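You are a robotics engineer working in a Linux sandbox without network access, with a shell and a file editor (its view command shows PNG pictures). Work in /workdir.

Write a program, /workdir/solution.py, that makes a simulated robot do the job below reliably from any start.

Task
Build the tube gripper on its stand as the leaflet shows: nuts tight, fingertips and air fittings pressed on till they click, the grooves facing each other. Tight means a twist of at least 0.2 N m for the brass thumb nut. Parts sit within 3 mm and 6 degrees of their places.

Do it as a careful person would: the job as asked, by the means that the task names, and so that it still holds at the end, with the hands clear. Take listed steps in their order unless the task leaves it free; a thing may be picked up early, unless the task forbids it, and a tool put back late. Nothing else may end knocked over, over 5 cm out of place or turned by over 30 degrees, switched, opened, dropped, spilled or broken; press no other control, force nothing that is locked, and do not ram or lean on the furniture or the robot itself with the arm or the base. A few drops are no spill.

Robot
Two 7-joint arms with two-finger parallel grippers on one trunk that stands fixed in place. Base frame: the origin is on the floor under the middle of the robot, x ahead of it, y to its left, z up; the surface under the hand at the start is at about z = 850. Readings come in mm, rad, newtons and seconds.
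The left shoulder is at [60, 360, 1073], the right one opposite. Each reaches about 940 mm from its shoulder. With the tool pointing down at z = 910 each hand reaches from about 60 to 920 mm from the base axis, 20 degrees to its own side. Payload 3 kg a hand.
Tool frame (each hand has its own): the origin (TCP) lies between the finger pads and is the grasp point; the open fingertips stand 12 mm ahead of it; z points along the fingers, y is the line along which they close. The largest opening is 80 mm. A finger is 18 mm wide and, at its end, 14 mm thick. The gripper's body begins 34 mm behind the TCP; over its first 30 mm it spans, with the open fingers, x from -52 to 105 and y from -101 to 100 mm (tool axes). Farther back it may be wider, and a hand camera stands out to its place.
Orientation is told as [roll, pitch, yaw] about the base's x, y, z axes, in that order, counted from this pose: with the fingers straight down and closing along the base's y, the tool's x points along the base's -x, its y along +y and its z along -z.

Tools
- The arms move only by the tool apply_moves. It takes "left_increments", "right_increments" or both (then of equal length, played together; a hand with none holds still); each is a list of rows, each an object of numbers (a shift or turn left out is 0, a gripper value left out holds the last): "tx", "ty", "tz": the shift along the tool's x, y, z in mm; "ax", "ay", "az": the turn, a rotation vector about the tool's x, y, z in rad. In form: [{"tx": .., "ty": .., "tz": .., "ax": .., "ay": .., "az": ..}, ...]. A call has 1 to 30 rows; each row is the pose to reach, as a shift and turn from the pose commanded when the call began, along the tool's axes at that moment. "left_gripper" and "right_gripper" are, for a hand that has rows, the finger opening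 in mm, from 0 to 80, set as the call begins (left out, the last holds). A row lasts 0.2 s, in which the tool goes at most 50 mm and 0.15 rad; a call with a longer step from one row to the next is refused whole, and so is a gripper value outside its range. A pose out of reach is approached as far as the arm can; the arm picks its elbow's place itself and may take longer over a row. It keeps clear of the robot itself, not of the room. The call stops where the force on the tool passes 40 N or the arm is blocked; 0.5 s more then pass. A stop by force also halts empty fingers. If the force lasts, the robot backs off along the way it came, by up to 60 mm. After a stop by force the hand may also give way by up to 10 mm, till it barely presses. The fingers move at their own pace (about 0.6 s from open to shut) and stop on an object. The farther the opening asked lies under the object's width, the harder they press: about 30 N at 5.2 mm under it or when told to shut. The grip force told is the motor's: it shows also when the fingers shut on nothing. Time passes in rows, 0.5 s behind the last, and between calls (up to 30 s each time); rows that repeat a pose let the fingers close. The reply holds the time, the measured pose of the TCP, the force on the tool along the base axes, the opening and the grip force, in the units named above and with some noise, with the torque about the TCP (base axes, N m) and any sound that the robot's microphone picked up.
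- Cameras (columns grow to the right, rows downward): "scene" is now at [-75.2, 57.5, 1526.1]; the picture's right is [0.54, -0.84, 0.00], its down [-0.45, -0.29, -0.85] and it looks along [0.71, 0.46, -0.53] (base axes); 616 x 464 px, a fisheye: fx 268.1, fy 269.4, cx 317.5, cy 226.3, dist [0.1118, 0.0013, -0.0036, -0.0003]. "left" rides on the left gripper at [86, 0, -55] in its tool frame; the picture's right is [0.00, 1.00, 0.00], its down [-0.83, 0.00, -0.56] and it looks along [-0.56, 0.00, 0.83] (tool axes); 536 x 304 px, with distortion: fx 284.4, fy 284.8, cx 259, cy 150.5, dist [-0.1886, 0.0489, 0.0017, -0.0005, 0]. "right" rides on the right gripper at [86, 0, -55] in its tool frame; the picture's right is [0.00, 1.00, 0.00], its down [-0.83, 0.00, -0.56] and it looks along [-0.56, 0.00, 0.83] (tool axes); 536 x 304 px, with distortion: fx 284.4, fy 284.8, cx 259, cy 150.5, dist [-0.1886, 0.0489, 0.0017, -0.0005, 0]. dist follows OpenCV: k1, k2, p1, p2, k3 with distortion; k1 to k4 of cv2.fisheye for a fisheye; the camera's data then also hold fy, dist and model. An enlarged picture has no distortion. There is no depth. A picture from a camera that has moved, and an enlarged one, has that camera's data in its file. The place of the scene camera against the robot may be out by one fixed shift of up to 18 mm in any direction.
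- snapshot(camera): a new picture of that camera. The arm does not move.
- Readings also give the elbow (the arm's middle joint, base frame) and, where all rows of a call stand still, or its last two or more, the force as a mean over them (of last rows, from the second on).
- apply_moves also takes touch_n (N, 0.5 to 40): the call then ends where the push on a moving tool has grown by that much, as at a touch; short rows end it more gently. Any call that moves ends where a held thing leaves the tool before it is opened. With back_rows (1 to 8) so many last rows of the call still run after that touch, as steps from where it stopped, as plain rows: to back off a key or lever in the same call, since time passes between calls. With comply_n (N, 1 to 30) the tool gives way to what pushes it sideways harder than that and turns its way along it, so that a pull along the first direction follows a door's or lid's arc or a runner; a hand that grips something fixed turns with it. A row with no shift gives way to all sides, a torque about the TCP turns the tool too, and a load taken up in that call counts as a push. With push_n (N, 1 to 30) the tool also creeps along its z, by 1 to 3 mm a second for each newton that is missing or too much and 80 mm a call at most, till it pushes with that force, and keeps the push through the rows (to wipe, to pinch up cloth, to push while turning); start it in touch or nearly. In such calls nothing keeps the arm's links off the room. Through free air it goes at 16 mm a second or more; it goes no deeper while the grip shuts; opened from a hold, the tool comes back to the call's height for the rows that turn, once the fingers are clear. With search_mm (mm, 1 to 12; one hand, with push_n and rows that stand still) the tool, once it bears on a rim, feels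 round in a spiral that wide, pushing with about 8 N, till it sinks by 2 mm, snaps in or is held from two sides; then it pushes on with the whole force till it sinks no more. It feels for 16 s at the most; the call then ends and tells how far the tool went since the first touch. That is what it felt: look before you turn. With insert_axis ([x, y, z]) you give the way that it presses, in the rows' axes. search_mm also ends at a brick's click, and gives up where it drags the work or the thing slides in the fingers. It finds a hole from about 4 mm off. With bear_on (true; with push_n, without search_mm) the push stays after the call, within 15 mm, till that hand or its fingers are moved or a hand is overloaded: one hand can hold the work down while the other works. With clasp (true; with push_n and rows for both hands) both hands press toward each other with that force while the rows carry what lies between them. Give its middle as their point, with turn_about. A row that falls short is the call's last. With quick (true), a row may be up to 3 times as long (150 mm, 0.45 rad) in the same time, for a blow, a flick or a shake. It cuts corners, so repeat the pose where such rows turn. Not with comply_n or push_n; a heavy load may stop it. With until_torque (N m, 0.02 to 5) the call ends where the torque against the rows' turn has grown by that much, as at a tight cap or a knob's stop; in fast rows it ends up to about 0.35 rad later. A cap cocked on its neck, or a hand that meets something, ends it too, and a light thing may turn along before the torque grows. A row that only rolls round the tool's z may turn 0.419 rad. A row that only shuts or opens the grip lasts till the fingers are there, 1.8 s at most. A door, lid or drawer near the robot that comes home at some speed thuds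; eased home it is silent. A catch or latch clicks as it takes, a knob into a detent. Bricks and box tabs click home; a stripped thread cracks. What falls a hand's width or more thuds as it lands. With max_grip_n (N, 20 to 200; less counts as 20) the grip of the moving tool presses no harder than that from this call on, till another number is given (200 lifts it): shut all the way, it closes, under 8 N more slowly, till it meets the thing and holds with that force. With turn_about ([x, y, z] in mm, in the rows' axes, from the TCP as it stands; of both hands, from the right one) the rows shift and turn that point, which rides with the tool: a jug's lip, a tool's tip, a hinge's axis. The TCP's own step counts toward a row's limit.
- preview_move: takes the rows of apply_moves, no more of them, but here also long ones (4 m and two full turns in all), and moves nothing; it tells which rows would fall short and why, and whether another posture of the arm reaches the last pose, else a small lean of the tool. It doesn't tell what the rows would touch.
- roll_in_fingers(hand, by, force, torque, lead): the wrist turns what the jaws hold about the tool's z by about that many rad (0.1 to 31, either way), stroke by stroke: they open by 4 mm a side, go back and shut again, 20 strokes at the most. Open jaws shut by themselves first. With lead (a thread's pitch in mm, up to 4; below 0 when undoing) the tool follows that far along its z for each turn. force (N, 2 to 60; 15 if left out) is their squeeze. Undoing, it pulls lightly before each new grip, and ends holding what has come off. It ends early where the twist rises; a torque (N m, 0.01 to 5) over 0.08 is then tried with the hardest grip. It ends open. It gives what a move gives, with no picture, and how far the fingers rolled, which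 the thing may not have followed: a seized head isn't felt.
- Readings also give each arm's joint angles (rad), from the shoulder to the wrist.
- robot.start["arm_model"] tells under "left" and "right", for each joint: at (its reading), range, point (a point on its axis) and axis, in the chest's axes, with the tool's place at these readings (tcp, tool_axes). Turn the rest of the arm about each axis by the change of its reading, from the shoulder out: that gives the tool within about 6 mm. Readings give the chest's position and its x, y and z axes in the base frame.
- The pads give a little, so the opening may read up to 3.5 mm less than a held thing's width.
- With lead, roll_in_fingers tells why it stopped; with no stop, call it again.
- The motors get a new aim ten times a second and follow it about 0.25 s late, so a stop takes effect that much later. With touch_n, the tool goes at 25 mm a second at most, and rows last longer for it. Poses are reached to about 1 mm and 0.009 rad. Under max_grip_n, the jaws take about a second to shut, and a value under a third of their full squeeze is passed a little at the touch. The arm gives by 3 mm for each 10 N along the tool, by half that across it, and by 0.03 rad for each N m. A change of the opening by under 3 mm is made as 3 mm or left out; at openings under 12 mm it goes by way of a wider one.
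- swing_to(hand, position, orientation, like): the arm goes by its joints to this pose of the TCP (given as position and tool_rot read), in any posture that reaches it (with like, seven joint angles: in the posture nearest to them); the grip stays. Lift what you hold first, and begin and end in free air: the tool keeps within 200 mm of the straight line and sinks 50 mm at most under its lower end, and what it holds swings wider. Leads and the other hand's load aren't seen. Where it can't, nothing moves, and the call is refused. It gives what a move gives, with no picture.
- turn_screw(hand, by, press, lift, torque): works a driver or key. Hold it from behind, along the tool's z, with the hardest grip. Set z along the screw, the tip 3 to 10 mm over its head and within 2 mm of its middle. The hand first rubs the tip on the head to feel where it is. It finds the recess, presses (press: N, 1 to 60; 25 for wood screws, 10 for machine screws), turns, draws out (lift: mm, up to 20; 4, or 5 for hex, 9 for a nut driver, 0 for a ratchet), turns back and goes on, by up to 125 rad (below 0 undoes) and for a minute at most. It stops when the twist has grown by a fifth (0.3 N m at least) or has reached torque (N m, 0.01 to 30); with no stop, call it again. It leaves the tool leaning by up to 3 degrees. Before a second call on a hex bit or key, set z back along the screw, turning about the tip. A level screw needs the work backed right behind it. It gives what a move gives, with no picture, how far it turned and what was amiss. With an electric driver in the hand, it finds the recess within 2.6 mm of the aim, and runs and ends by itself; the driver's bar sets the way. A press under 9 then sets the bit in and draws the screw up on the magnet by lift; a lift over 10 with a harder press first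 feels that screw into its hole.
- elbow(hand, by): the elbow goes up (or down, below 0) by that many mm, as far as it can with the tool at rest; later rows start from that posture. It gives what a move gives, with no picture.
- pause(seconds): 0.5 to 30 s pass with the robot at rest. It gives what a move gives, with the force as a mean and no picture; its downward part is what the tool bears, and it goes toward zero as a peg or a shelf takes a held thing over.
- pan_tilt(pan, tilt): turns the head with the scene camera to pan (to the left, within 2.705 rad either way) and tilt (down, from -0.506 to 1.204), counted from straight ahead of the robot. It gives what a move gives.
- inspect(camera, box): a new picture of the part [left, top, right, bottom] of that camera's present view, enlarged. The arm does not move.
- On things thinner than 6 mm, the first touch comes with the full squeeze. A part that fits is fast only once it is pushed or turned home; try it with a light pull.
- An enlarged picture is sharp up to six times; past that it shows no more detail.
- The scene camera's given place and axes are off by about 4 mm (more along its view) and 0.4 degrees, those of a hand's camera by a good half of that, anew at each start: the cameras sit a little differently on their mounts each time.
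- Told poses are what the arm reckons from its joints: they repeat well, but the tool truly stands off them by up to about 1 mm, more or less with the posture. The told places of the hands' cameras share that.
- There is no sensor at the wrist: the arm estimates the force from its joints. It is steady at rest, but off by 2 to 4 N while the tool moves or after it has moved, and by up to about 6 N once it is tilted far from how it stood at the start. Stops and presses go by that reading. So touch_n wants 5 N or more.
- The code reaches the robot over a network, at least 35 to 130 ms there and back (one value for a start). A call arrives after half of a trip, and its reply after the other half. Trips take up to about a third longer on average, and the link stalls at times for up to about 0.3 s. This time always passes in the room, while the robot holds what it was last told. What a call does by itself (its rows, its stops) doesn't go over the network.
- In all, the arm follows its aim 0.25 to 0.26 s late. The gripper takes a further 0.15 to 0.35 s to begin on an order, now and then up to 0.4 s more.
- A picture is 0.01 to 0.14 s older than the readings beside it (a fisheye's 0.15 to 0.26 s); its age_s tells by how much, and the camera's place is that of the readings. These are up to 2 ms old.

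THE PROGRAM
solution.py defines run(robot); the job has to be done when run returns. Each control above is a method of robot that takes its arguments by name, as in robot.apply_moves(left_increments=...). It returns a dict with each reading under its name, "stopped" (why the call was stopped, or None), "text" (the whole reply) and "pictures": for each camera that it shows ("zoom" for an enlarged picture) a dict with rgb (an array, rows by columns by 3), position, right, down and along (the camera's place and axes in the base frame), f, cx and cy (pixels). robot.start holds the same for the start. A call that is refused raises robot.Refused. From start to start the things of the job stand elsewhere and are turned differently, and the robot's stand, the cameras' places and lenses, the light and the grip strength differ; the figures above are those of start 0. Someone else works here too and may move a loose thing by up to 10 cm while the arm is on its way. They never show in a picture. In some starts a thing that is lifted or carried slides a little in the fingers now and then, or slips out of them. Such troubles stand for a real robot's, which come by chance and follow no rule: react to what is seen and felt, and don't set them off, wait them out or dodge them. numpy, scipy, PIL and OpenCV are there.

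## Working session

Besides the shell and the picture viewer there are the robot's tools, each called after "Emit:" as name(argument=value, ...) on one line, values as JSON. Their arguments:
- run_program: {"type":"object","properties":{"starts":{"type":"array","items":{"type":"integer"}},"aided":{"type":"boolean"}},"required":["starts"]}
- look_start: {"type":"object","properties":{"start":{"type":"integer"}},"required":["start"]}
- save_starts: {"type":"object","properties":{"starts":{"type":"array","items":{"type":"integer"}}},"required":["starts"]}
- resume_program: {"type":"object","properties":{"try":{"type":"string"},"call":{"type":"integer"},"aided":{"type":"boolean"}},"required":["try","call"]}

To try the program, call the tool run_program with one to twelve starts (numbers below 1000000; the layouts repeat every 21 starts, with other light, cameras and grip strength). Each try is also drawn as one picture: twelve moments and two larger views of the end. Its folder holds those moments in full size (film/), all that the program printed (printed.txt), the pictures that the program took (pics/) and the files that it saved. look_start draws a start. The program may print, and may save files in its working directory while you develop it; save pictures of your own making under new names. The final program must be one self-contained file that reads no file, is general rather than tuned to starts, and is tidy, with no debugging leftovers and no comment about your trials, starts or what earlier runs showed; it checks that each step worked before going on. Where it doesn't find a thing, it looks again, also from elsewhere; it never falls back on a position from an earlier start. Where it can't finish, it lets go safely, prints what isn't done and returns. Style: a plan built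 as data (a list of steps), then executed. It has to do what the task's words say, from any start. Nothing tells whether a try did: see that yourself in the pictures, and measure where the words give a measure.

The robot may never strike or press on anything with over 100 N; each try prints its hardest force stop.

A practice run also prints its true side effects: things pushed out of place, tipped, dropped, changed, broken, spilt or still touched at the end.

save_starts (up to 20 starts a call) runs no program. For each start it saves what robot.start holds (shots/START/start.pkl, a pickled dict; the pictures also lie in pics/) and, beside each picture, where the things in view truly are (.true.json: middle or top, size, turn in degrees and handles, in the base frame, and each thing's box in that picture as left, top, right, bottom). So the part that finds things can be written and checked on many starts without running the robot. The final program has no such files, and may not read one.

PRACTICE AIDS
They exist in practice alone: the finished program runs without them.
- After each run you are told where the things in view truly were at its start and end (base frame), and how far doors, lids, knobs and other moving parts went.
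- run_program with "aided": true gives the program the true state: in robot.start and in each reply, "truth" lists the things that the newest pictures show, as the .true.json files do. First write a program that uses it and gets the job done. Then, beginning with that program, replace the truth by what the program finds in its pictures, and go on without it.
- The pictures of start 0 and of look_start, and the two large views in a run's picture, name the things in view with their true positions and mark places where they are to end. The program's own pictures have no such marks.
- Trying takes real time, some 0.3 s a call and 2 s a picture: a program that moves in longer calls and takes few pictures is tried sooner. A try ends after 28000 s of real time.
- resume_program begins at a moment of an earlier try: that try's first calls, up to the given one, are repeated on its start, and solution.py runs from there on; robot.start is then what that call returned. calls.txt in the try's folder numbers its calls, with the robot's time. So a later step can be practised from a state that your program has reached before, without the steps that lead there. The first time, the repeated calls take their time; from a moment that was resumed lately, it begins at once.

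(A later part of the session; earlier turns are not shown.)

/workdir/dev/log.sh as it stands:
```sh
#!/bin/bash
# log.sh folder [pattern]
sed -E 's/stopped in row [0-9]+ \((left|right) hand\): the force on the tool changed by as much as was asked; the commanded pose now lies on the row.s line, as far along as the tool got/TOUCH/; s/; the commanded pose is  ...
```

```bash
cd /workdir; cat src/62_kinds.py src/60_terrain.py src/15_consts.py src/00_head.py
```

```text
# ---------------------------------------------------------------- the kinds of part

def round_the_clock(count):
    return spin(Z_AXIS, np.arange(count) * 2 * np.pi / count)


def with_up(direction):
    """A turn that makes this direction of a part point up."""
    return tipped_to(np.eye(4), unit(direction), Z_AXIS) if unit(direction)[2] > -0.999 else spin(Y_AXIS, np.pi)


def depth_in(points, solids):
    """How deep each point lies in the solids; below 0 outside."""
    return np.max([-(points @ planes[:, :3].T + planes[:, 3]).max(-1) for planes in solids], 0)


@dataclass
class Pinch:
    """A way to hold a part: closing along that direction through that point, which lies at one of the spots (x, z) of the pads."""
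    point: tuple
    closing: np.ndarray
    width: float
    drawback: float = 0
    spots: tuple = ((0, 2), (0, 6), (0, 9), (-4, 5), (4, 5), (-4, 9), (4, 9))


@dataclass
class Kind:
    name: str
    shape: Shape
    colours: str  # of its most telling edges
    heights: tuple  # between which most of those stand above the ground
    pinches: tuple = ()
    rests: tuple = (Z_AXIS,)  # its directions that may point up when it is put down
    tilt: float = 0  # let go at this tilt, it still settles on such a rest
    lean: float = 0.02  # the most that the hand may lean when it sets the part in its place
    entry: float = 0  # how far it goes onto or into its place
    proud: float = 0  # how far short of its place it stops till it is made fast
    round: bool = False

    @property
    def tumbles(self):
        return self.round or len(self.rests) > 1

    @property
    def core(self):
        """A point well inside it."""
        return self.pinches[0].point

    @cached_property
    def turns(self):
        """The ways in which it may be found lying."""
        if not self.tumbles:
            return round_the_clock(72)
        if self.round:
            ups = [(np.sin(angle), 0, np.cos(angle)) for angle in np.radians(np.arange(0, 181, 15))]
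        else:
            ups = [up for up in product((-1, -0.41, 0, 0.41, 1), repeat=3) if np.abs(up).max() == 1 and (0 in up or np.abs(up).min() == 1)]
        return np.concatenate([round_the_clock(36) @ with_up(up) for up in ups])

    @cached_property
    def grasps(self):
        """The hand's poses on the part, the widths there, and their drawbacks."""
        grasps = []
        for pinch in self.pinches:
            hand = np.vstack([FINGERS + (pinch.width + 4) * SPREAD, HAND[norm(HAND, axis=1) < 2 * self.shape.radius + 15]])
            for (x, z), side in product(pinch.spots, (1,) if self.round and not pinch.closing[2] else (1, -1)):
                y, across = side * pinch.closing, np.roll(pinch.closing, 1)
                turns = from_axes(across, y, np.cross(across, y), pinch.point) @ spin(Y_AXIS, np.radians(np.arange(0, 360, 5)))
                tools = turns @ frame((-x, 0, -z))
                free = [depth_in(put(tool, hand), self.shape.solids).max() < -1.2 for tool in tools]
                grasps += [(tool, pinch.width, pinch.drawback + (x / 8) ** 2 + ((z - 2) / 10) ** 2) for tool in tools[free]]
        return tuple(map(np.array, zip(*grasps)))

    def alike(self, pose):
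        """The poses that look the same as this one."""
        if not self.round:
            return pose[None]
        return pose @ spin(Z_AXIS, heading(pose[2, :2]) if abs(pose[2, 2]) < 0.995 else 0) @ round_the_clock(24)

    def resting(self, turns, spot):
        """The part in these turns, with its middle over the spot and its lowest corner on it."""
        poses = turns.copy()
        poses[..., :3, 3] += spot - put(turns, self.shape.middle)
        poses[..., 2, 3] += spot[2] - put(poses, self.shape.corners)[..., 2].min(-1)
        return poses

    def top(self, pose):
        """The point over the middle of the part at that pose, level with its highest corner."""
        return np.append(put(pose, self.shape.middle)[:2], put(pose, self.shape.corners)[:, 2].max())

    def behind(self, pose, way):
        """The point from which fingertips can push the part at that pose along the way."""
        core = put(pose, self.core)
        level = max(core[2] - 0.2 * (self.top(pose) - core)[2], put(pose, self.shape.corners)[:, 2].min() + 3.5)
        spots = np.append(core[:2], level) - np.outer(np.arange(2 * self.shape.radius), unit(way))
        return spots[depth_in(put(inv(pose), spots), self.shape.solids) > -19][-1]

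    def recognise(self, views, spot, span, floors, thorough):
        """The best fit of the part, lying on one of the floors within span of the spot; if not thorough, only on its rests and ends."""
        shape, ups = self.shape, np.unique([*self.rests] + [Z_AXIS, -Z_AXIS] * self.tumbles, axis=0)
        searches = [(round_the_clock(1 if self.round and up[2] else 36) @ with_up(up), 2) for up in ups] + [(self.turns, 7)] * thorough
        guesses = np.concatenate([likely_poses(shape, self.resting(turns, np.append(spot[:2], floor)), view, span, count)
                                  for (turns, count), floor, view in product(searches, floors, views[:1 + thorough])])
        options = dict(reaches=np.array([2.5, 1.8, 1.2, 0.8, 0.6]) * max(1, shape.radius / 30), play=0.4 + shape.radius / 100)
        fit = best_fit(shape, guesses, views, **options)
        if thorough:
            own = fit.pose[:3, :3].T
            fit = best_fit(shape, nudged(shape, fit.pose, 1.5 * own, [*0.15 * own, *np.pi * own]), views, **options)
        return fit


BOARD_SHAPE = board_shape()
STAND = Kind("service stand", stand_shape(), "dark", (10, 32))
BODY = Kind("gripper body", body_shape(), "metal", (30, 70), [Pinch((0, 16, 32), Y_AXIS, 42.5)], entry=13.5)
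FINGER_KIND = Kind("finger", finger_shape(), "metal", (7, 58),
                   [Pinch((5, 0, 30), Y_AXIS, 18), Pinch((5, 0, 33), X_AXIS, 10, 0.5), Pinch((10, 0, 10), Y_AXIS, 18, 4, ((0, 9),))],
                   (Z_AXIS, X_AXIS, Y_AXIS, -Y_AXIS), tilt=0.18, entry=20.2)
NUT = Kind("thumb nut", nut_shape(), "yellow", (8, 19),
           [Pinch((0, 0, 12), Y_AXIS, 25.2), Pinch((0, 0, 9), Y_AXIS, 25.2, 1), Pinch((0, 0, 8), Z_AXIS, 16, 2)],
           (Z_AXIS, X_AXIS), tilt=0.35, entry=11.2, proud=6.3, round=True)
TIP = Kind("fingertip", tip_shape(), "orange", (8, 26),
           [Pinch((0, 0, 13), Y_AXIS, 20), Pinch((0, 0, 12), X_AXIS, 19.2, 0.8), Pinch((2, 0, 11), Z_AXIS, 22, 0.5)],
           (*np.eye(3), -X_AXIS, -Y_AXIS), tilt=0.35, entry=12, proud=4.5)
BY_THE_EDGE = (0, 9), (-7, 9), (7, 9)  # spots of the pads for a rod that lies close to something
FITTING = Kind("air fitting", fitting_shape(), "blue yellow", (3, 30),
               [Pinch((0, 0, 18), Y_AXIS, 14), Pinch((0, 0, 20.5), Y_AXIS, 14, 0.3), Pinch((0, 0, 12), Y_AXIS, 14, 2, BY_THE_EDGE),
                Pinch((0, 0, 14), Z_AXIS, 28, 3, BY_THE_EDGE), Pinch((0, 0, 4), Y_AXIS, 8, 4, BY_THE_EDGE)],
               (X_AXIS,), tilt=0.35, lean=1.3, entry=10, proud=3, round=True)
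SENSOR = Kind("jaw sensor", sensor_shape(), "yellow", (5, 47),
              [Pinch((0, 0, 32), Y_AXIS, 13.7), Pinch((0, 0, 14), Y_AXIS, 12, 2, BY_THE_EDGE), Pinch((0, 0, 21.5), Z_AXIS, 43, 3, BY_THE_EDGE)],
              (Z_AXIS, X_AXIS), lean=1.3, entry=15, round=True)
# ---------------------------------------------------------------- what is in the hand's way

SPARE = 10.0  # by how much the jaws open wider than the part
FINGER = skin([((-9, 9), (0, 14 + SPARE / 2), (-6, 12)), ((-10.5, 10.5), (0, 25 + SPARE / 2), (-34, -15))], 6.5)
FINGERS = np.vstack([FINGER, FINGER * (1, -1, 1)])
SPREAD = np.repeat([Y_AXIS, -Y_AXIS], len(FINGER), 0) / 2
HAND = skin([((-19, 19), (-101, 101), (-60, -34)), ((-25, 25), (-101, 101), (-105, -62)), ((-52, -28), (-15, 15), (-83, -47)),
             ((76, 96), (-15, 15), (-84, -51)), ((96, 110), (-15, 15), (-84, -66)), ((30, 76), (-15, 15), (-100, -73)),
             ((-44, 44), (-44, 44), (-290, -110))], 19)
NOTHING = np.zeros((0, 3))
TIGHT, ROOMY, WIDE = 1.5, 5.0, 20.0  # clearances in mm


class Terrain:
    """Heights over the bench: the known shapes are the ground, and seen points stand for everything else."""

    CELL, CORNER, SIZE = 1.5, np.array([200, -800]), np.array([600, 1200])

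    def __init__(self):
        self.points, self.colours = NOTHING, NOTHING
        self.build([])

    def cells(self, points):
        cells = np.clip((points[..., :2] - self.CORNER) / self.CELL + 0.5, 0, self.SIZE - 1).astype(int)
        return cells[..., 0], cells[..., 1]

    def spread(self, heights, margin):
        size = 2 * round(margin / self.CELL) + 1
        return cv2.dilate(heights, cv2.getStructuringElement(cv2.MORPH_ELLIPSE if 3 < size < 20 else cv2.MORPH_RECT, (size, size)))

    def build(self, things):
        """Make the ground from pairs of shape and pose."""
        self.ground, self.maps = np.full(self.SIZE, TABLE, np.float32), {}
        pieces = [put(pose, piece) for shape, pose in things for piece in shape.pieces]
        for corners in sorted(pieces, key=lambda corners: corners[:, 2].max()):
            outline = cv2.convexHull(np.int32((corners[:, 1::-1] - self.CORNER[::-1]) / self.CELL * 16))
            cv2.fillConvexPoly(self.ground, outline, float(corners[:, 2].max()), shift=4)

    def forget(self, which):
        self.points, self.colours, self.maps = self.points[~which], self.colours[~which], {}

    def add(self, points, colours):
        inside = ((points[:, :2] > self.CORNER) & (points[:, :2] < self.CORNER + self.CELL * self.SIZE)).all(1)
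        self.points, self.colours, self.maps = np.vstack([self.points, points[inside]]), np.vstack([self.colours, colours[inside]]), {}

    def rises(self):
        """How high each point stands over the ground about it."""
        return self.points[:, 2] - self.spread(self.ground, 4.5)[self.cells(self.points)]

    def loose(self):
        """Which of the points are neither on the ground nor on the gripper that is being built."""
        rises = self.rises()
        return rises > np.where(self.points[:, 2] - rises > BOARD + 25, 100, 5)

    def heights(self, margin=0):
        """The highest thing within the margin of each cell; gaps between seen edges count as filled, and so does all behind a big thing."""
        if not self.maps:
            points = self.points[self.loose()]
            seen = np.full(self.SIZE, TABLE, np.float32)
            np.maximum.at(seen, self.cells(points), points[:, 2])
            tall = np.where(seen > TABLE + 66, seen, np.float32(TABLE))
            filled = [-self.spread(-self.spread(layer, gap), gap) for layer, gap in ((seen, 7), (tall, 30))]
            behind = np.maximum.accumulate(np.where(filled[1] > TABLE + 100, filled[1], np.float32(TABLE)))
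            filled.append(self.spread(-self.spread(-behind, 30), 30))
            self.maps[0] = np.maximum(self.ground, self.spread(np.max(filled, 0), 1.5))
        if margin not in self.maps:
            self.maps[margin] = self.spread(self.maps[0], margin)
        return self.maps[margin]

    def above(self, points, margin):
        """How far the lowest of each set of points is above all that lies within the margin."""
        return (points[..., 2] - self.heights(margin)[self.cells(points)]).min(-1, initial=np.inf)

    def headroom(self, tools, widths, margin, load=NOTHING):
        """How far the hand, open for parts of these widths, could sink from each pose and still keep the margin."""
        result = np.zeros(len(tools))
        for first in range(0, len(tools), 200):
            some = slice(first, first + 200)
            poses, fingers = tools[some], FINGERS + np.broadcast_to(widths, len(tools))[some, None, None] * SPREAD
            groups = (fingers, margin), (load, margin), (HAND, margin + 7)
            result[some] = np.min([self.above(put(poses, points), room) - room / 2 for points, room in groups], 0)
        return result

    def under(self, point, height):
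        """The point at that height over the ground under this one."""
        return np.append(point[:2], self.ground[self.cells(point)] + height)

    def levels(self, spot, radius):
        """The heights of the ground about the spot, the widest first."""
        heights, counts = np.unique(self.ground[self.cells(spot + np.vstack([circle(8) * radius, circle(8) * radius / 3]))], return_counts=True)
        return heights[np.argsort(-counts)[:3]]

    def candidates(self, kind, among):
        """Spots where some of those seen points have the height of that kind of part, and have its colour or border on it."""
        rises = self.rises()
        among = among & (rises > kind.heights[0]) & (rises < kind.heights[1])
        points, alike = self.points[among], np.any([coloured(self.colours[among], name) for name in kind.colours.split()], 0)
        points = thinned(points[alike | (neighbours(points, points[alike], 3) >= 3)], 2.5)
        spots, radius = [], kind.shape.radius
        while len(points):
            counts = neighbours(points[:, :2], points[:, :2], radius)
            if counts.max() < radius / 6:
                break
            group = norm(points[:, :2] - points[counts.argmax(), :2], axis=1) <= radius
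            spots.append(np.percentile(points[group], (3, 97), axis=0).mean(0))
            points = points[~group]
        return spots

    def open_ways(self, corners, length, goal):
        """Shifts along the ground for a thing with these corners: first those that take it into the open and towards the goal."""
        ways = circle(16)
        cells = self.cells(corners + length * ways[:, None, None] * np.array([0.2, 0.5, 1])[:, None, None])
        steps = [np.clip(np.abs(self.heights(margin)[cells] - corners[:, 2].min()) - 2, 0, 6) for margin in (0, 0, ROOMY, WIDE)]
        return length * ways[np.argsort(np.mean(steps, (0, 2, 3)) - 0.4 * ways @ unit(goal - corners.mean(0)))]

    def free_spots(self, near, radius):
        """Level places with room round them, the best first."""
        heights = self.heights()
        level = self.spread(heights, 1.5) + self.spread(-heights, 1.5) < 1
        room = cv2.distanceTransform(np.uint8(level & (heights < BOARD + 1)), cv2.DIST_L2, 5) * self.CELL
        spots = near + np.array(list(product(range(-30, 300, 10), range(-300, 301, 10), [0])))
        spots[:, 2], room = heights[self.cells(spots)], room[self.cells(spots)]
        cost = norm(spots[:, :2] - near[:2], axis=1) / 100 + np.maximum(radius + 50 - room, 0) / 8 + np.where(room > radius + 10, 0, np.inf)
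        while np.isfinite(cost.min()):
            spot = spots[cost.argmin()]
            yield spot
            cost[norm(spots - spot, axis=1) < 110] = np.inf
# ---------------------------------------------------------------- colours, heights and the hand's camera

COLOURS = {  # lowest and highest hue (degrees), saturation and value
    "orange": ((5, 0.5, 0.15), (31, 1, 1)),
    "yellow": ((31, 0.45, 0.1), (85, 1, 1)),
    "green": ((120, 0.13, 0.15), (190, 0.7, 0.8)),
    "blue": ((200, 0.34, 0.1), (240, 1, 1)),
    "metal": ((0, 0, 0.2), (360, 0.3, 1)),
    "dark": ((0, 0, 0), (360, 0.4, 0.55)),
}
TABLE, BOARD = 851.0, 859.0  # heights of the bench and of the kit's board, as the arms reckon them
CAMERA = from_axes((0, 1, 0), (-0.8268, 0, -0.5625), (-0.5625, 0, 0.8268), (85.7, 0, -55.2))  # in the tool's frame
"""Builds the tube gripper on its stand.

The hand cameras map the bench by stereo and find each part by fitting a model of its edges. A planner picks the arm and
the grasp, and puts a part down on the way where it has to be turned or passed on. Lengths are in mm, angles in rad.
"""
from contextlib import suppress
from dataclasses import dataclass, replace
from functools import cached_property, reduce
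from itertools import islice, product

import cv2
import numpy as np
from numpy.lib.stride_tricks import sliding_window_view
from numpy.linalg import inv, norm
from scipy import ndimage
from scipy.linalg import block_diag
from scipy.spatial import ConvexHull, cKDTree
from scipy.spatial.transform import Rotation
```

```bash
cd /workdir; cat src/50_chain.py; ls runs | tail -12; ls runs/045_start148 | head; cat dev/hooks.py | head -120
```

```text
# ---------------------------------------------------------------- arm kinematics

class Chain:
    """One arm's joints, from the model that the robot tells at the start."""

    REST = np.array([0.0, 0.1, 0.0, 2.0, 0.0, 1.1, 0.0])
    PULL = np.array([0.3, 0.0, 1.0, 0.0, 0.15, 0.0, 0.0])
    BENT_ELBOW, BENT_WRIST = 0.62, -0.3

    def __init__(self, model, chest):
        self.at = np.array(model["at"])
        self.low, self.high = np.array(model["range"]).T
        self.low[[3, 5]] = self.BENT_ELBOW, self.BENT_WRIST
        self.points = put(chest, model["point"])
        self.axes = unit(model["axis"]) @ chest[:3, :3].T
        self.tool = chest @ from_axes(*model["tool_axes"], model["tcp"])
        self.shoulder = self.points[0]
        self.crosses = np.cross(np.eye(3), self.axes[:, None])

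    def forward(self, angles):
        """Tool poses, joint points and joint axes for a stack of joint angles."""
        carry = np.tile(np.eye(4), (len(angles), 1, 1))
        points, axes = [], []
        for joint, cross in enumerate(self.crosses):
            points.append(put(carry, self.points[joint]))
            axes.append(carry[:, :3, :3] @ self.axes[joint])
            change = (angles[:, joint] - self.at[joint])[:, None, None]
            step = np.tile(np.eye(4), (len(angles), 1, 1))
            step[:, :3, :3] += np.sin(change) * cross + (1 - np.cos(change)) * (cross @ cross)
            step[:, :3, 3] = self.points[joint] - step[:, :3, :3] @ self.points[joint]
            carry = carry @ step
        return carry @ self.tool, np.stack(points, 1), np.stack(axes, 1)

    def wrist(self, angles):
        """Points along the wrist and the forearm, which bulges to one side, for a stack of joint angles."""
        _, points, axes = self.forward(angles)
        along = [points[:, 5] + share * (points[:, 3] - points[:, 5]) for share in (0, 0.3, 0.6)]
        return np.stack(along + [point - 70 * axes[:, 5] for point in along[:2]], 1)

    def solve(self, targets):
        """Elbow-up joint angles for a stack of tool poses, and their room to the joint limits (< 0: out of reach)."""
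        angles = np.tile(self.REST, (len(targets), 1))
        away = targets[:, :3, 3] - self.shoulder
        angles[:, 0] = np.arctan2(away[:, 1], away[:, 0]) * self.axes[0, 2]
        for _ in range(24):
            tools, points, axes = self.forward(angles)
            twist = np.swapaxes(tools[:, :3, :3], 1, 2) @ targets[:, :3, :3]
            twist = np.arctan2(twist[:, 1, 0] - twist[:, 0, 1], twist[:, 0, 0] + twist[:, 1, 1])
            angles[:, 6] += twist * np.sign((axes[:, 6] * tools[:, :3, 2]).sum(1))
            error = np.hstack([(targets - tools)[:, :3, 3] / 300, np.cross(tools[:, :3, 2], targets[:, :3, 2])])
            jacobian = np.concatenate([np.cross(axes, tools[:, None, :3, 3] - points) / 300, axes], 2)
            pull = 0.4 * self.PULL * (self.REST - angles)
            gram = np.swapaxes(jacobian, 1, 2) @ jacobian + 1e-3 * np.eye(6)
            rest = error - (pull[:, None] @ jacobian)[:, 0]
            step = pull + (jacobian @ np.linalg.solve(gram, rest[..., None]))[..., 0]
            angles += step / np.maximum(1, np.abs(step).max(1, keepdims=True) / 0.4)
            angles[:, :6] = np.clip(angles[:, :6], self.low[:6], self.high[:6])
        middle = (self.low[6] + self.high[6]) / 2
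        angles[:, 6] = (angles[:, 6] - middle + np.pi) % (2 * np.pi) - np.pi + middle
        room = np.minimum(angles - self.low, self.high - angles).min(1)
        return angles, np.where(norm(error, axis=1) < 0.008, room, -1.0)
043_start20
044_start130
045_start140
045_start141
045_start142
045_start143
045_start144
045_start145
045_start147
045_start148
045_start41
045_start62
calls.txt
film
film.png
fits
log.txt
pics
printed.txt
solution.py
state
terrain_0091.png
# development hooks, appended to the program in development builds only
import pickle, time, os, sys, resource
np.set_printoptions(precision=2, suppress=True, linewidth=200)
cv2.setNumThreads(1)
DEV = dict(calls=0, time=0.0, truth={}, shots=0, t0=time.process_time())
SKIP = ()
LOG = sys.stdout if 'OFFLINE' in globals() else open('log.txt', 'w')
class Counted:
    def __init__(self, robot): self.real, self.start, self.Refused = robot, robot.start, robot.Refused
    def __getattr__(self, name):
        if name.startswith('__') or name == 'real': raise AttributeError(name)
        def call(**k):
            DEV['calls'] += 1
            r = getattr(self.real, name)(**k)
            DEV['time'] = r.get('time', DEV['time'])
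            if r.get('truth'): DEV['truth'] = r['truth']
            for line in r.get('text', '').split('\n'):
                if line.startswith(('sound', 'heard', 'microphone')): say('SOUND', line, repr(r.get('heard')))
            return r
        return call
    def __reduce__(self): return (type(None), ())
def say(*a):
    print('%4d %5.0fs' % (DEV['calls'], DEV['time']), *[round(float(x), 2) if isinstance(x, (float, np.floating)) else x for x in a], flush=True, file=LOG)
def overlay(shape, pose, v, size=300):
    P, _, sh = shape.outline(put(inv(pose), v.eye)); P = put(pose, P[sh]); u = v.pixels(P[v.shows(P)])
    im = np.clip(v.image, 0, 255).astype(np.uint8).copy()
    for a in u: cv2.circle(im, tuple(np.round(a * 16).astype(int).tolist()), 12, (255, 0, 255), -1, cv2.LINE_AA, 4)
    return np.ascontiguousarray(im[:304, :536][::-1, ::-1])
def show(what, kind, fit, views, prior=None):
    mid = put(fit.pose, kind.shape.middle)
    txt = '%s %s share %.2f score %.0f col %.2f at %s up %s low %.1f' % (what, kind.name, fit.share, fit.score, fit.colour, mid.round(1), fit.pose[2, :3], put(fit.pose, kind.shape.corners)[:, 2].min())
    if prior is not None: txt += ' d %s %s deg' % (mid - put(prior, kind.shape.middle), np.degrees(turn_of(fit.pose @ inv(prior))).round(1))
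    say(txt + ('' if fit.sure else ' UNSURE'))
    os.makedirs('fits', exist_ok=True)
    ims = [cv2.copyMakeBorder(i, 0, 304 - i.shape[0], 0, 536 - i.shape[1], 0) for i in (overlay(kind.shape, fit.pose, v) for v in views)]
    im = np.hstack(ims); cv2.putText(im, '%d %s %.2f' % (DEV['calls'], what, fit.share), (4, 16), 0, .55, (255, 255, 0), 1)
    cv2.imwrite('fits/%04d_%s.jpg' % (DEV['calls'], what.split()[0]), im[..., ::-1])
    if KEEP_VIEWS:
        small = [(v.pose, v.focal, v.centre, v.image, v.blinds) for v in views]
        pickle.dump((what, kind.name, fit.pose, prior, small, kind.shape if kind.name == STAND.name else None), open('fits/%04d_%s.pkl' % (DEV['calls'], what.split()[0]), 'wb'), protocol=4) if kind.name != STAND.name else None
KEEP_VIEWS = True
def show_move(kind, move):
    a, b = move.source @ move.grasp, move.target @ move.grasp
    ang = lambda T: np.degrees([np.arccos(min(1, -T[2, 2])) * np.sign(T[2, 0] + 1e-6), heading(-T[:3, 0])]).round()
    say('move', move.arm.side, 'final' if move.final else 'rest', 'width', move.width, 'tcp in part', move.grasp[:3, 3].round(1), 'pick', ang(a), 'put', ang(b), 'to', move.target[:3, 3].round(), 'up', move.target[2, :3],
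        'cpu %.0f mem %d' % (time.process_time() - DEV['t0'], resource.getrusage(0).ru_maxrss / 1024))
def keep(name, job):
    H = job.terrain.heights(); im = cv2.applyColorMap(np.clip((H - 850) * 1.5, 0, 255).astype(np.uint8), cv2.COLORMAP_TURBO)[::-1, ::-1]
    cv2.imwrite('%s_%04d.png' % (name, DEV['calls']), im)
def state_of(job):
    return dict(board=job.board, work=job.work, built=vars(job.built), surveys=job.surveys, points=job.terrain.points.astype(np.float32), colours=job.terrain.colours.astype(np.float32),
                scans=[[(v.pose, v.focal, v.centre, v.image, v.blinds) for v in vs] for vs in job.scans[:1] + job.scans[1:][-1:]],
                arms=[dict(chain=vars(a.chain), lens=a.lens, offset=a.offset, correction=a.correction, home=a.home, side=a.side, reading={k: v for k, v in a.reading.items() if k != 'pictures'}) for a in job.arms])
def view_from(t):
    v = View.__new__(View); v.pose, v.focal, v.centre, im, v.blinds = t; v.image = im; v.size = np.array(im.shape[1::-1]); return v
def job_from(S, robot):
    job = Job.__new__(Job); job.robot = robot; job.terrain = Terrain(); job.terrain.add(S['points'], S['colours'])
    job.board, job.work, job.surveys = S['board'], S['work'], S['surveys']; job.built = Shape(1); vars(job.built).update(S['built'])
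    job.work_lost = False; job.slid_to = []; job.scans = [[view_from(t) for t in vs] for vs in S['scans']]; job.arms = []
    for A in S['arms']:
        a = Arm.__new__(Arm); vars(a).update(A); a.clicked = False; a.misses = []; a.chain = Chain.__new__(Chain); vars(a.chain).update(A["chain"]); a.chain.low[3] = Chain.BENT_ELBOW; a.robot = robot; job.arms.append(a)
    job.map_ground(); return job
def checkpoint(job, what, *a):
    if not CHECKPOINTS: return
    if what == 'nomove': a = ([s.place is a[0].place for s in PLAN].index(True), a[1])
    if what == 'over':
        step, move, held, home = a
        a = (PLAN.index(step), dict(vars(move), arm=job.arms.index(move.arm)), held, home)
    os.makedirs('state', exist_ok=True)
    pickle.dump((what, a, state_of(job)), open('state/%04d_%s.pkl' % (DEV['calls'], what), 'wb'))
CHECKPOINTS = True
def dev_do(job, step):
    try: job.do(step)
    except Stuck as e:
        say('FAILED', step.name, e); print('FAILED', step.name, e); checkpoint(job, 'stuck'); job.clear_off()
```

```bash
cd /workdir; W=170 dev/log.sh runs/045_start148 | head -90
```

```text
sed: can't read /workdir/runs/runs/045_start148/log.txt: No such file or directory
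sed: can't read /workdir/runs/runs/045_start148/printed.txt: No such file or directory
```

```bash
cd /workdir; W=170 dev/log.sh 045_start148 | head -70; grep -h "swung\|HOP" runs/045_start148/log.txt | cut -c1-200; head -c 1200 runs/045_start148/calls.txt
```

```text
 2 2s swung left [-0.19 -0.58 -0.08 2.3 -0.04 1.42 -0.26]
 4 5s swung right [-0.2 -0.58 -0.07 2.29 -0.04 1.43 -0.26]
 7 6s calibrate 0.94
 10 9s calibrate 0.92
 12 12s board [634.33 105.83] 251.58 614.42
 91 91s survey [652.58 109.2 858.99] -0.8 109162
 103 114s examine left 0.85 score 282 at [662.8 107.2 872.6] up [-0.01 0. 1. ] low 858.2
 103 114s likely finger [(0.72, [492.0, 350.0]), (0.72, [493.0, 350.0]), (0.71, [585.0, 240.0]), (0.56, [542.0, 93.0])]
 103 114s likely thumb nut [(0.84, [642.0, -77.0]), (0.84, [642.0, -77.0]), (0.74, [839.0, -69.0]), (0.43, [497.0, 385.0])]
 103 114s likely fingertip [(0.76, [774.0, -2.0]), (0.76, [754.0, 89.0]), (0.74, [773.0, -2.0]), (0.16, [641.0, -76.0])]
 103 114s likely air fitting [(0.7, [538.0, 64.0]), (0.62, [596.0, -254.0]), (0.61, [596.0, -254.0]), (0.38, [834.0, -70.0])]
 103 114s likely jaw sensor [(0.71, [549.0, -126.0]), (0.69, [538.0, 67.0]), (0.38, [848.0, -66.0]), (0.25, [509.0, 373.0])]
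 103 114s ===== thumb nut into the open
 108 154s swung left [-0.2 -0.58 -0.07 2.3 -0.04 1.42 -0.25]
 120 172s examine right thumb nut 0.75 score 49 col 0.84 at [835.4 -66. 858.9] up [-0.01 -0.01 1. ] low 850.8
 120 172s future cost 0.29
 120 172s future cost 0.29
 127 180s ===== thumb nut into the open
 141 204s examine left thumb nut 0.33 score -9 col 0.02 at [771.3 -4.1 861.2] up [0.72 0.05 0.69] low 849.4 UNSURE
 148 212s likely thumb nut [(0.86, [639.0, -78.0]), (0.79, [837.0, -71.0]), (0.43, [497.0, 385.0]), (0.42, [508.0, 377.0])]
 163 240s examine right thumb nut 0.75 score 50 col 0.84 at [835.4 -66. 859.1] up [-0. 0.01 1. ] low 851.0
 163 240s future cost 0.34
 163 240s future cost 0.34
 170 251s ===== fingertip into the open
 184 275s examine left fingertip 0.96 score 79 at [756.2 87.1 872.4] up [-0. -0.01 1. ] low 861.3
 184 275s future cost 1.23
 184 275s future cost 1.23
 192 289s ===== fingertip into the open
 205 312s examine right fingertip 0.97 score 87 at [773. -0.1 869.9] up [0. 0. 1.] low 858.8
 205 312s future cost 1.01
 205 312s future cost 1.01
 212 325s ===== jaw sensor into the open
 227 349s examine left jaw sensor 0.88 score 57 col 0.93 at [536.8 68.9 880.3] up [0. 0. 1.] low 858.8
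 227 349s future cost 0.02
 227 349s move left rest width 13.7 tcp in part [-0. 0. 34.] pick [-0. -39.] put [0. -60.] to [448. 0. 851.] up [0. 0. 1.] cpu 99 mem 182
 230 360s pregrasp jaw sensor 0.93 score 69 col 0.93 at [537. 68.5 880.5] up [0. 0. 1.] low 859.0 d [0.28 -0.4 -0.02] [-0. 0. -0.] deg
 235 366s descent None [0.23 0.24 0.11] gap 12.5 13.7
 237 369s ASTRAY (array([447.66, -0.35, 928.9 ]),)
 251 393s examine right jaw sensor 0.50 score 13 col 0.89 at [466.4 11.5 856.1] up [0.99 -0. -0.12] low 847.5 UNSURE
 256 405s swung right [-0.2 -0.58 -0.07 2.3 -0.04 1.42 -0.26]
 267 421s examine left jaw sensor 0.85 score 60 at [481.5 11.7 858.5] up [1. -0. 0.05] low 851.5
 267 421s future cost 0.55
 267 421s future cost 0.55
 274 431s ===== body on the stand
 274 431s likely gripper body [(0.69, [737.0, 354.0]), (0.22, [568.0, 226.0]), (0.2, [874.0, 408.0]), (0.15, [705.0, 322.0])]
 283 447s examine left gripper body 0.80 score 496 at [735.4 355.5 885.1] up [-0. -0.01 1. ] low 851.8
 283 447s move left final width 42.5 tcp in part [-0. 16. 34.] pick [0. -147.] put [0. -90.] to [659. 107. 876.] up [0. 0. 1.] cpu 114 mem 187
 286 456s pregrasp gripper body 0.83 score 448 at [734.9 355.7 885.7] up [0.01 -0.01 1. ] low 852.1 d [-0.49 0.24 1.38] [-0.2 0.2 0. ] deg
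 291 464s descent None [0.26 0.07 0.88] gap 44.1 42.5
 295 470s work 0.12 score -75 at [661. 106.2 873.5] up [0. -0. 1.] low 859.7 d [-1.75 -1.08 -0. ] [-0. 0. -0.4] deg UNSURE
 295 470s PUT BACK True
 299 477s in hand gripper body 0.84 score 297 col 0.73 at [735.5 356.2 899.3] up [-0. -0.01 1. ] low 865.7 d [-0.08 0.05 -0.32] [0.1 0. 0.2] deg
 312 497s examine left 0.82 score 265 at [662.1 110.7 866.8] up [-0.01 -0.01 1. ] low 851.3
 322 512s examine left gripper body 0.79 score 492 at [736.3 355. 885.3] up [0. -0.01 1. ] low 852.0
 322 512s move left final width 42.5 tcp in part [-0. 16. 34.] pick [-0. -148.] put [0. -90.] to [658. 111. 876.] up [0. 0. 1.] cpu 123 mem 187
 325 521s pregrasp gripper body 0.82 score 437 at [735.7 354.4 885.7] up [0. -0.01 1. ] low 852.1 d [-0.62 -0.54 1.43] [-0.1 0.2 -0. ] deg
 330 529s descent None [-0.34 0.67 -0.22] gap 44.1 42.5
 334 535s work 0.17 score -63 at [662.4 112.7 873.9] up [0. 0. 1.] low 860.2 d [0.44 1.91 0.42] [-0. -0. 0.2] deg UNSURE
 334 535s PUT BACK True
 338 541s in hand gripper body 0.83 score 306 col 0.73 at [735.9 354.5 899.7] up [0. -0.01 1. ] low 866.1 d [-0.71 -0.48 -0.05] [0.1 0.1 -0. ] deg
 351 561s examine left 0.83 score 274 at [662.2 110.6 866.8] up [-0.02 -0.01 1. ] low 851.2
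 361 576s examine left gripper body 0.80 score 495 at [737.2 355.1 885.5] up [0. -0.01 1. ] low 852.3
 361 576s move left final width 42.5 tcp in part [-0. 16. 34.] pick [-0. -148.] put [0. -90.] to [659. 111. 876.] up [0. 0. 1.] cpu 132 mem 187
 364 585s pregrasp gripper body 0.82 score 437 at [736.6 354.5 885.7] up [0. -0.01 1. ] low 852.2 d [-0.63 -0.56 1.52] [-0.1 0.2 -0. ] deg
 369 592s descent None [-0.18 -0.28 0.38] gap 44.1 42.5
 373 598s work 0.18 score -60 at [662.8 112.3 873.5] up [0. -0. 1.] low 859.7 d [0.66 1.47 -0.06] [-0. 0. -0.2] deg UNSURE
 373 598s PUT BACK True
 377 605s in hand gripper body 0.83 score 293 col 0.73 at [737.2 355.3 900.3] up [-0. -0.01 1. ] low 866.6 d [-0.31 -0.16 0.46] [0.2 0.2 0.2] deg
 390 624s examine left 0.83 score 273 at [662.1 110.5 866.6] up [-0.01 -0.01 1. ] low 851.1
 400 639s examine left gripper body 0.80 score 497 at [738.4 355.4 885.5] up [0. -0. 1.] low 852.2
   2     2s swung left [-0.19 -0.58 -0.08  2.3  -0.04  1.42 -0.26]
   4     5s swung right [-0.2  -0.58 -0.07  2.29 -0.04  1.43 -0.26]
 108   154s swung left [-0.2  -0.58 -0.07  2.3  -0.04  1.42 -0.25]
 256   405s swung right [-0.2  -0.58 -0.07  2.3  -0.04  1.42 -0.26]
 421   687s swung left [-0.2  -0.58 -0.08  2.3  -0.04  1.42 -0.25]
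 780  1315s swung right [-0.21 -0.58 -0.07  2.3  -0.04  1.42 -0.26]
 801  1353s swung left [-0.19 -0.58 -0.08  2.3  -0.04  1.43 -0.25]
 836  1421s swung left [-0.19 -0.58 -0.08  2.3  -0.04  1.42 -0.25]
 852  1450s swung right [-0.2  -0.58 -0.07  2.3  -0.04  1.42 -0.25]
1084  1810s swung left [-0.2  -0.58 -0.08  2.3  -0.04  1.42 -0.26]
1302  2183s swung left [-0.2  -0.58 -0.07  2.3  -0.04  1.42 -0.26]
1330  2231s swung right [-0.2  -0.58 -0.07  2.3  -0.04  1.42 -0.26]
1 1.4 s swing_to
2 2.5 s pause
3 4.2 s swing_to
4 5.2 s pause
5 6.4 s apply_moves
6 6.5 s inspect
7 6.5 s inspect
8 9.0 s apply_moves
9 9.0 s inspect
10 9.1 s inspect
11 11.7 s pan_tilt
12 11.7 s inspect
13 14.4 s apply_moves
14 14.5 s inspect
15 15.6 s apply_moves
16 15.7 s inspect
17 16.9 s apply_moves
18 16.9 s inspect
19 22.2 s apply_moves
20 22.3 s inspect
21 23.5 s apply_moves
22 23.5 s inspect
23 24.7 s apply_moves
24 24.8 s inspect
25 28.1 s apply_moves
26 29.3 s apply_moves
27 29.3 s inspect
28 29.4 s inspect
29 30.5 s apply_moves
30 30.6 s inspect
31 30.6 s inspect
32 32.0 s apply_moves
33 32.0 s inspect
34 32.2 s inspect
35 38.0 s apply_moves
36 38.0 s inspect
37 38.1 s inspect
38 39.3 s apply_moves
39 39.3 s inspect
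40 39.4 s inspect
41 40.5 s apply_moves
42 40.6 s inspect
43 40.7 s inspect
44 45.9 s apply_moves
45 46.8 s apply_moves
46 46.9 s inspect
47 48.1 s apply_moves
48 48.1 s inspect
49 49.3 s apply_moves
50 49.3 s inspect
51 51.7 s apply_moves
52 54.5 s apply_moves
53 56.1 s apply_moves
54 57.0 s apply_moves
55 57.1 s inspect
56 58.2 s apply_moves
57 58.3 s inspect
58 59.5 s apply_moves
59 59.5 s inspect
60 64.8 s apply_moves
61 64.9 s inspect
62 66.0 s apply_mo
```

```bash
cd /workdir; cp dev/final_043.py solution.py; grep -H " examine " runs/04[0-5]_*/log.txt runs/03[5-9]_*/log.txt | awk '{for(i=1;i<=NF;i++){if($i=="low")l=$(i+1); if($i=="share")s=$(i+1)}; if(l<846 && s>0.54) print}' | cut -c1-200 | head -30; W=170 dev/log.sh 045_start62 | sed -n 1,90p
```

```text
runs/045_start62/log.txt: 243   450s examine right finger share 0.65 score 69 col 1.00 at [1007.6 -224.7  855.7] up [ 0.06  0.8  -0.6 ] low 834.8
runs/037_start91/log.txt: 333   577s examine right finger share 0.64 score 69 col 1.00 at [1052.  -278.1  860.2] up [-0.   0.8 -0.6] low 840.7
 2 3s swung left [-0.19 -0.58 -0.08 2.29 -0.04 1.43 -0.25]
 4 6s swung right [-0.2 -0.58 -0.07 2.3 -0.04 1.42 -0.26]
 7 7s calibrate 0.87
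 10 10s calibrate 0.83
 12 13s board [644.95 112.16] 253.47 616.32
 92 96s survey [658.37 109.39 859. ] -0.05 113921
 104 119s examine left 0.89 score 311 at [667.2 108.5 871.4] up [-0. -0.01 1. ] low 856.8
 104 119s likely finger [(0.73, [560.0, 71.0]), (0.38, [858.0, 267.0]), (0.33, [547.0, 110.0]), (0.33, [703.0, 336.0])]
 104 119s likely thumb nut [(0.83, [770.0, 55.0]), (0.83, [770.0, 55.0]), (0.79, [814.0, 205.0]), (0.63, [600.0, -222.0])]
 104 119s likely fingertip [(0.79, [702.0, -95.0]), (0.71, [760.0, -153.0])]
 104 119s likely air fitting [(0.69, [556.0, -31.0]), (0.69, [556.0, -31.0]), (0.66, [514.0, -38.0]), (0.65, [514.0, -38.0])]
 104 119s likely jaw sensor [(0.54, [604.0, -226.0]), (0.53, [604.0, -224.0]), (0.53, [665.0, -228.0]), (0.24, [520.0, -31.0])]
 104 119s ===== thumb nut into the open
 114 161s examine left thumb nut 0.76 score 51 col 0.92 at [766. 56.9 867.6] up [-0.01 0. 1. ] low 859.5
 114 161s future cost 0.42
 114 161s future cost 0.42
 121 170s ===== thumb nut into the open
 131 183s examine left thumb nut 0.79 score 54 col 0.96 at [810.7 204.8 859.6] up [0.01 -0. 1. ] low 851.6
 131 183s future cost 0.15
 131 183s future cost 0.15
 138 192s ===== body on the stand
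 138 192s likely gripper body [(0.76, [711.0, 300.0]), (0.14, [880.0, 147.0]), (0.13, [877.0, 19.0]), (0.12, [542.0, 54.0])]
 148 206s examine left gripper body 0.80 score 519 at [712. 299.9 891.1] up [0. -0. 1.] low 857.9
 148 206s move left final width 42.5 tcp in part [-0. 16. 34.] pick [-0. 75.] put [0. -90.] to [664. 109. 876.] up [0. 0. 1.] cpu 76 mem 180
 152 219s pregrasp gripper body 0.81 score 427 at [712.2 300.6 891.2] up [0. -0.01 1. ] low 857.7 d [0.26 0.74 -0.95] [0.2 -0.3 -0.1] deg
 157 227s descent None [0.16 -0.17 -0.6 ] gap 44.0 42.5
 162 237s work 0.84 score 121 at [666.9 108.9 873.1] up [0. 0. 1.] low 859.3 d [-0.21 0.39 -0.42] [-0. -0. -0.] deg
 164 239s in hand gripper body 0.83 score 318 at [662.7 109.6 931.5] up [-0.01 0.01 1. ] low 897.0 d [-0.11 0.3 0.55] [0.1 -0.2 0. ] deg
 164 239s room 22.53
 168 245s lower TOUCH [-0.14 0.36 1.01] [2.1, 0.5, -6.1]
 171 248s work 0.81 score 147 at [666.2 106.6 872.6] up [0. -0. 1.] low 858.8 d [-0.63 -2.27 -0.52] [0. 0. 0.1] deg
 171 248s seat gripper body 0.64 score 249 at [663.3 106.8 907.8] up [-0.01 -0. 1. ] low 874.1 d [0.38 0.13 0.23] [0.6 0.1 -0.5] deg
 171 248s ===== right finger
 171 248s likely finger [(0.72, [561.0, 71.0]), (0.41, [662.0, -227.0]), (0.32, [970.0, -185.0]), (0.31, [547.0, 110.0])]
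 181 281s examine left finger 0.86 score 153 at [560. 71.3 885.3] up [-0. -0. 1.] low 858.3
 181 281s move left final width 18 tcp in part [5. 0. 32.] pick [0. 52.] put [-0. -90.] to [679. 96. 921.] up [0. -0. 1.] cpu 106 mem 180
 184 296s pregrasp finger 0.83 score 89 at [560.2 71.7 885.4] up [0. 0. 1.] low 858.4 d [0.16 0.37 -0.64] [0.2 0. -0.5] deg
 188 303s descent None [0.1 0.16 0.49] gap 17.6 18
 191 309s work 0.72 score 311 at [666.2 108.6 900.4] up [0. -0. 1.] low 859.4 d [-0. 1.93 0.67] [-0. 0. -0.2] deg
 193 311s in hand finger 0.75 score 53 at [678.8 70.3 978.6] up [-0. -0.01 1. ] low 951.4 d [-0.2 -0.62 -0.6 ] [0.1 0.4 0.3] deg
 193 311s room 19.98
 197 317s lower None [-0.2 -0.05 0.04] [1.3, 0.6, 3.0]
 200 320s work 0.76 score 201 at [666.8 108.9 901.2] up [0. 0. 1.] low 860.3 d [0.57 0.36 0.85] [0. -0. 0.1] deg
 200 320s seat finger 0.83 score 86 at [679.3 70.1 950.1] up [0. -0. 1.] low 923.0 d [-0.08 -0.06 0.2 ] [-0.1 0.1 0.1] deg
 200 320s ===== left finger
 200 320s likely finger [(0.41, [662.0, -227.0]), (0.32, [970.0, -185.0]), (0.3, [709.0, 132.0]), (0.28, [866.0, 119.0])]
 213 360s examine right finger 0.53 score 45 at [683.4 -223.3 857.9] up [-0.06 0.95 -0.3 ] low 846.2 UNSURE
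 213 360s likely finger [(0.43, [602.0, -227.0]), (0.32, [970.0, -185.0]), (0.32, [638.0, -219.0]), (0.3, [709.0, 132.0])]
 222 398s examine right finger 0.45 score 17 at [622.9 -220.8 865.2] up [-0.01 0.94 0.35] low 847.7 UNSURE
 222 398s likely finger [(0.41, [664.0, -227.0]), (0.32, [970.0, -185.0]), (0.31, [602.0, -210.0]), (0.3, [709.0, 132.0])]
 233 438s examine right finger 0.51 score 31 at [1030.1 -196.4 852.5] up [-0.06 1. 0.03] low 841.5 UNSURE
 243 450s examine right finger 0.65 score 69 at [1007.6 -224.7 855.7] up [0.06 0.8 -0.6 ] low 834.8
 243 450s NO MOVE
 255 475s swung right [-0.21 -0.58 -0.07 2.3 -0.04 1.42 -0.26]
 261 482s likely finger [(0.38, [704.0, -96.0]), (0.32, [772.0, 54.0]), (0.3, [663.0, -231.0]), (0.26, [550.0, -19.0])]
 273 526s examine right finger 0.25 score -35 at [715.7 -118.5 892.5] up [0.42 -0.09 -0.9 ] low 857.6 UNSURE
 273 526s likely finger [(0.38, [774.0, -347.0]), (0.32, [603.0, -226.0]), (0.31, [761.0, -156.0]), (0.3, [663.0, -230.0])]
 284 568s examine right finger 0.38 score -5 at [760.6 -356.3 871. ] up [0. -0.74 -0.68] low 849.8 UNSURE
 366 665s survey [658.53 110.44 859. ] -0.04 106855
 366 665s likely finger [(0.43, [536.0, 375.0]), (0.26, [664.0, -228.0]), (0.26, [706.0, -98.0]), (0.25, [806.0, -388.0])]
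 379 706s examine left finger 0.88 score 151 at [528.5 376. 884.3] up [0.27 -0.18 0.95] low 849.9
 379 706s move left rest width 18 tcp in part [5.7 0. 31.9] pick [11. 31.] put [20. -135.] to [443. 60. 851.] up [0. 0. 1.] cpu 309 mem 215
 383 724s pregrasp finger 0.80 score 107 at [528.5 376.4 884.9] up [0.27 -0.18 0.95] low 850.5 d [-0.06 0.37 -0.48] [-0.1 -0.1 -0.1] deg
 388 732s descent None [0.2 -0.45 -0.23] gap 17.6 18
 393 742s in hand finger 0.78 score 71 at [423.8 39.6 893. ] up [0.01 -0. 1. ] low 865.8 d [0.07 -0.17 0.25] [0.1 0.4 0.7] deg
 406 761s examine left finger 0.81 score 135 at [423.6 41.1 877.4] up [0. -0. 1.] low 850.3
 406 761s move left final width 18 tcp in part [5. 0. 32.] pick [0. 45.] put [-0. -90.] to [679. 120. 923.] up [-0. -0. 1.] cpu 315 mem 215
 409 773s pregrasp finger 0.85 score 146 at [424.1 41.3 876.9] up [-0. -0. 1.] low 849.9 d [0.47 0.25 -1.09] [0.1 -0.1 0.2] deg
 414 780s descent None [-0.54 0.74 0.85] gap 17.6 18
 418 788s work 0.84 score 311 at [666.5 108.5 918.4] up [0. 0. 1.] low 860.1 d [-0.3 -0.4 -0.18] [0. -0. -0.3] deg
 420 790s in hand finger 0.92 score 126 at [678.3 147.9 980.6] up [0.01 0.01 1. ] low 953.3 d [-0.1 -0.27 0.16] [0.3 0.4 0.1] deg
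 420 790s room 18.99
 424 796s lower TOUCH [-0.21 -0. -0.04] [1.9, -0.2, 0.7]
 427 800s work 0.73 score 442 at [666.7 108.9 918.3] up [0. 0. 1.] low 860.0 d [0.26 0.37 -0.13] [0. 0. 0.2] deg
 427 800s seat finger 0.70 score 95 at [678.9 147.8 949.7] up [0.01 -0. 1. ] low 922.4 d [-0.23 0.12 0.09] [0.4 -0.2 0.1] deg
 427 800s ===== right thumb nut
 427 800s likely thumb nut [(0.78, [810.0, 206.0]), (0.78, [810.0, 206.0]), (0.76, [766.0, 59.0]), (0.75, [766.0, 59.0])]
 437 814s examine left thumb nut 0.77 score 52 col 0.96 at [810.7 204.8 859.8] up [-0. -0. 1.] low 851.8
 437 814s move left final width 25.2 tcp in part [-0. 0. 14.] pick [-0. -15.] put [-0. -45.] to [679. 51. 932.] up [0. 0. 1.] cpu 323 mem 215
 440 821s pregrasp thumb nut 0.77 score 51 at [810.8 204.6 859.2] up [0. -0. 1.] low 851.2 d [0.09 -0.28 0.17] [-0. -0. 0.] deg
 445 828s descent None [0.36 -0.1 0.22] gap 25.2 25.2
 449 835s work 0.78 score 320 at [666.7 109.5 918.5] up [0. 0. 1.] low 860.2 d [-0.07 0.54 0.19] [-0. -0. 0.2] deg
 451 836s in hand thumb nut 0.73 score 44 col 0.85 at [679.4 51.5 960.4] up [-0. -0. 1.] low 952.4 d [0.2 -0.4 -0.16] [-0.2 0.1 0. ] deg
 451 836s room 2.18
 455 842s lower TOUCH [0.12 -0.56 5.63] [2.8, -0.8, -0.8]
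 458 845s work 0.77 score 256 at [666.4 109.3 918.6] up [0. 0. 1.] low 860.2 d [-0.31 -0.18 0.07] [0. 0. -0.2] deg
 458 845s seat thumb nut 0.82 score 57 at [678.9 51.3 945.9] up [-0. -0. 1.] low 937.9 d [-0.03 0.04 5.9 ] [0.3 0.3 -0. ] deg
 465 853s nut thumb nut 0.77 score 50 at [679. 51.4 946. ] up [0. 0. 1.] low 938.0 d [0.1 0.13 -0.34] [-0.1 0. -0. ] deg
 485 883s nut thumb nut 0.79 score 52 at [679. 51.4 944.7] up [0. -0. 1.] low 936.7 d [-0.02 -0.03 -1.28] [-0. 0.2 -0. ] deg
 505 912s nut thumb nut 0.78 score 52 at [678.9 51.3 943.4] up [-0. -0. 1.] low 935.4 d [-0.04 -0.05 -1.31] [0.2 -0.2 -0. ] deg
```

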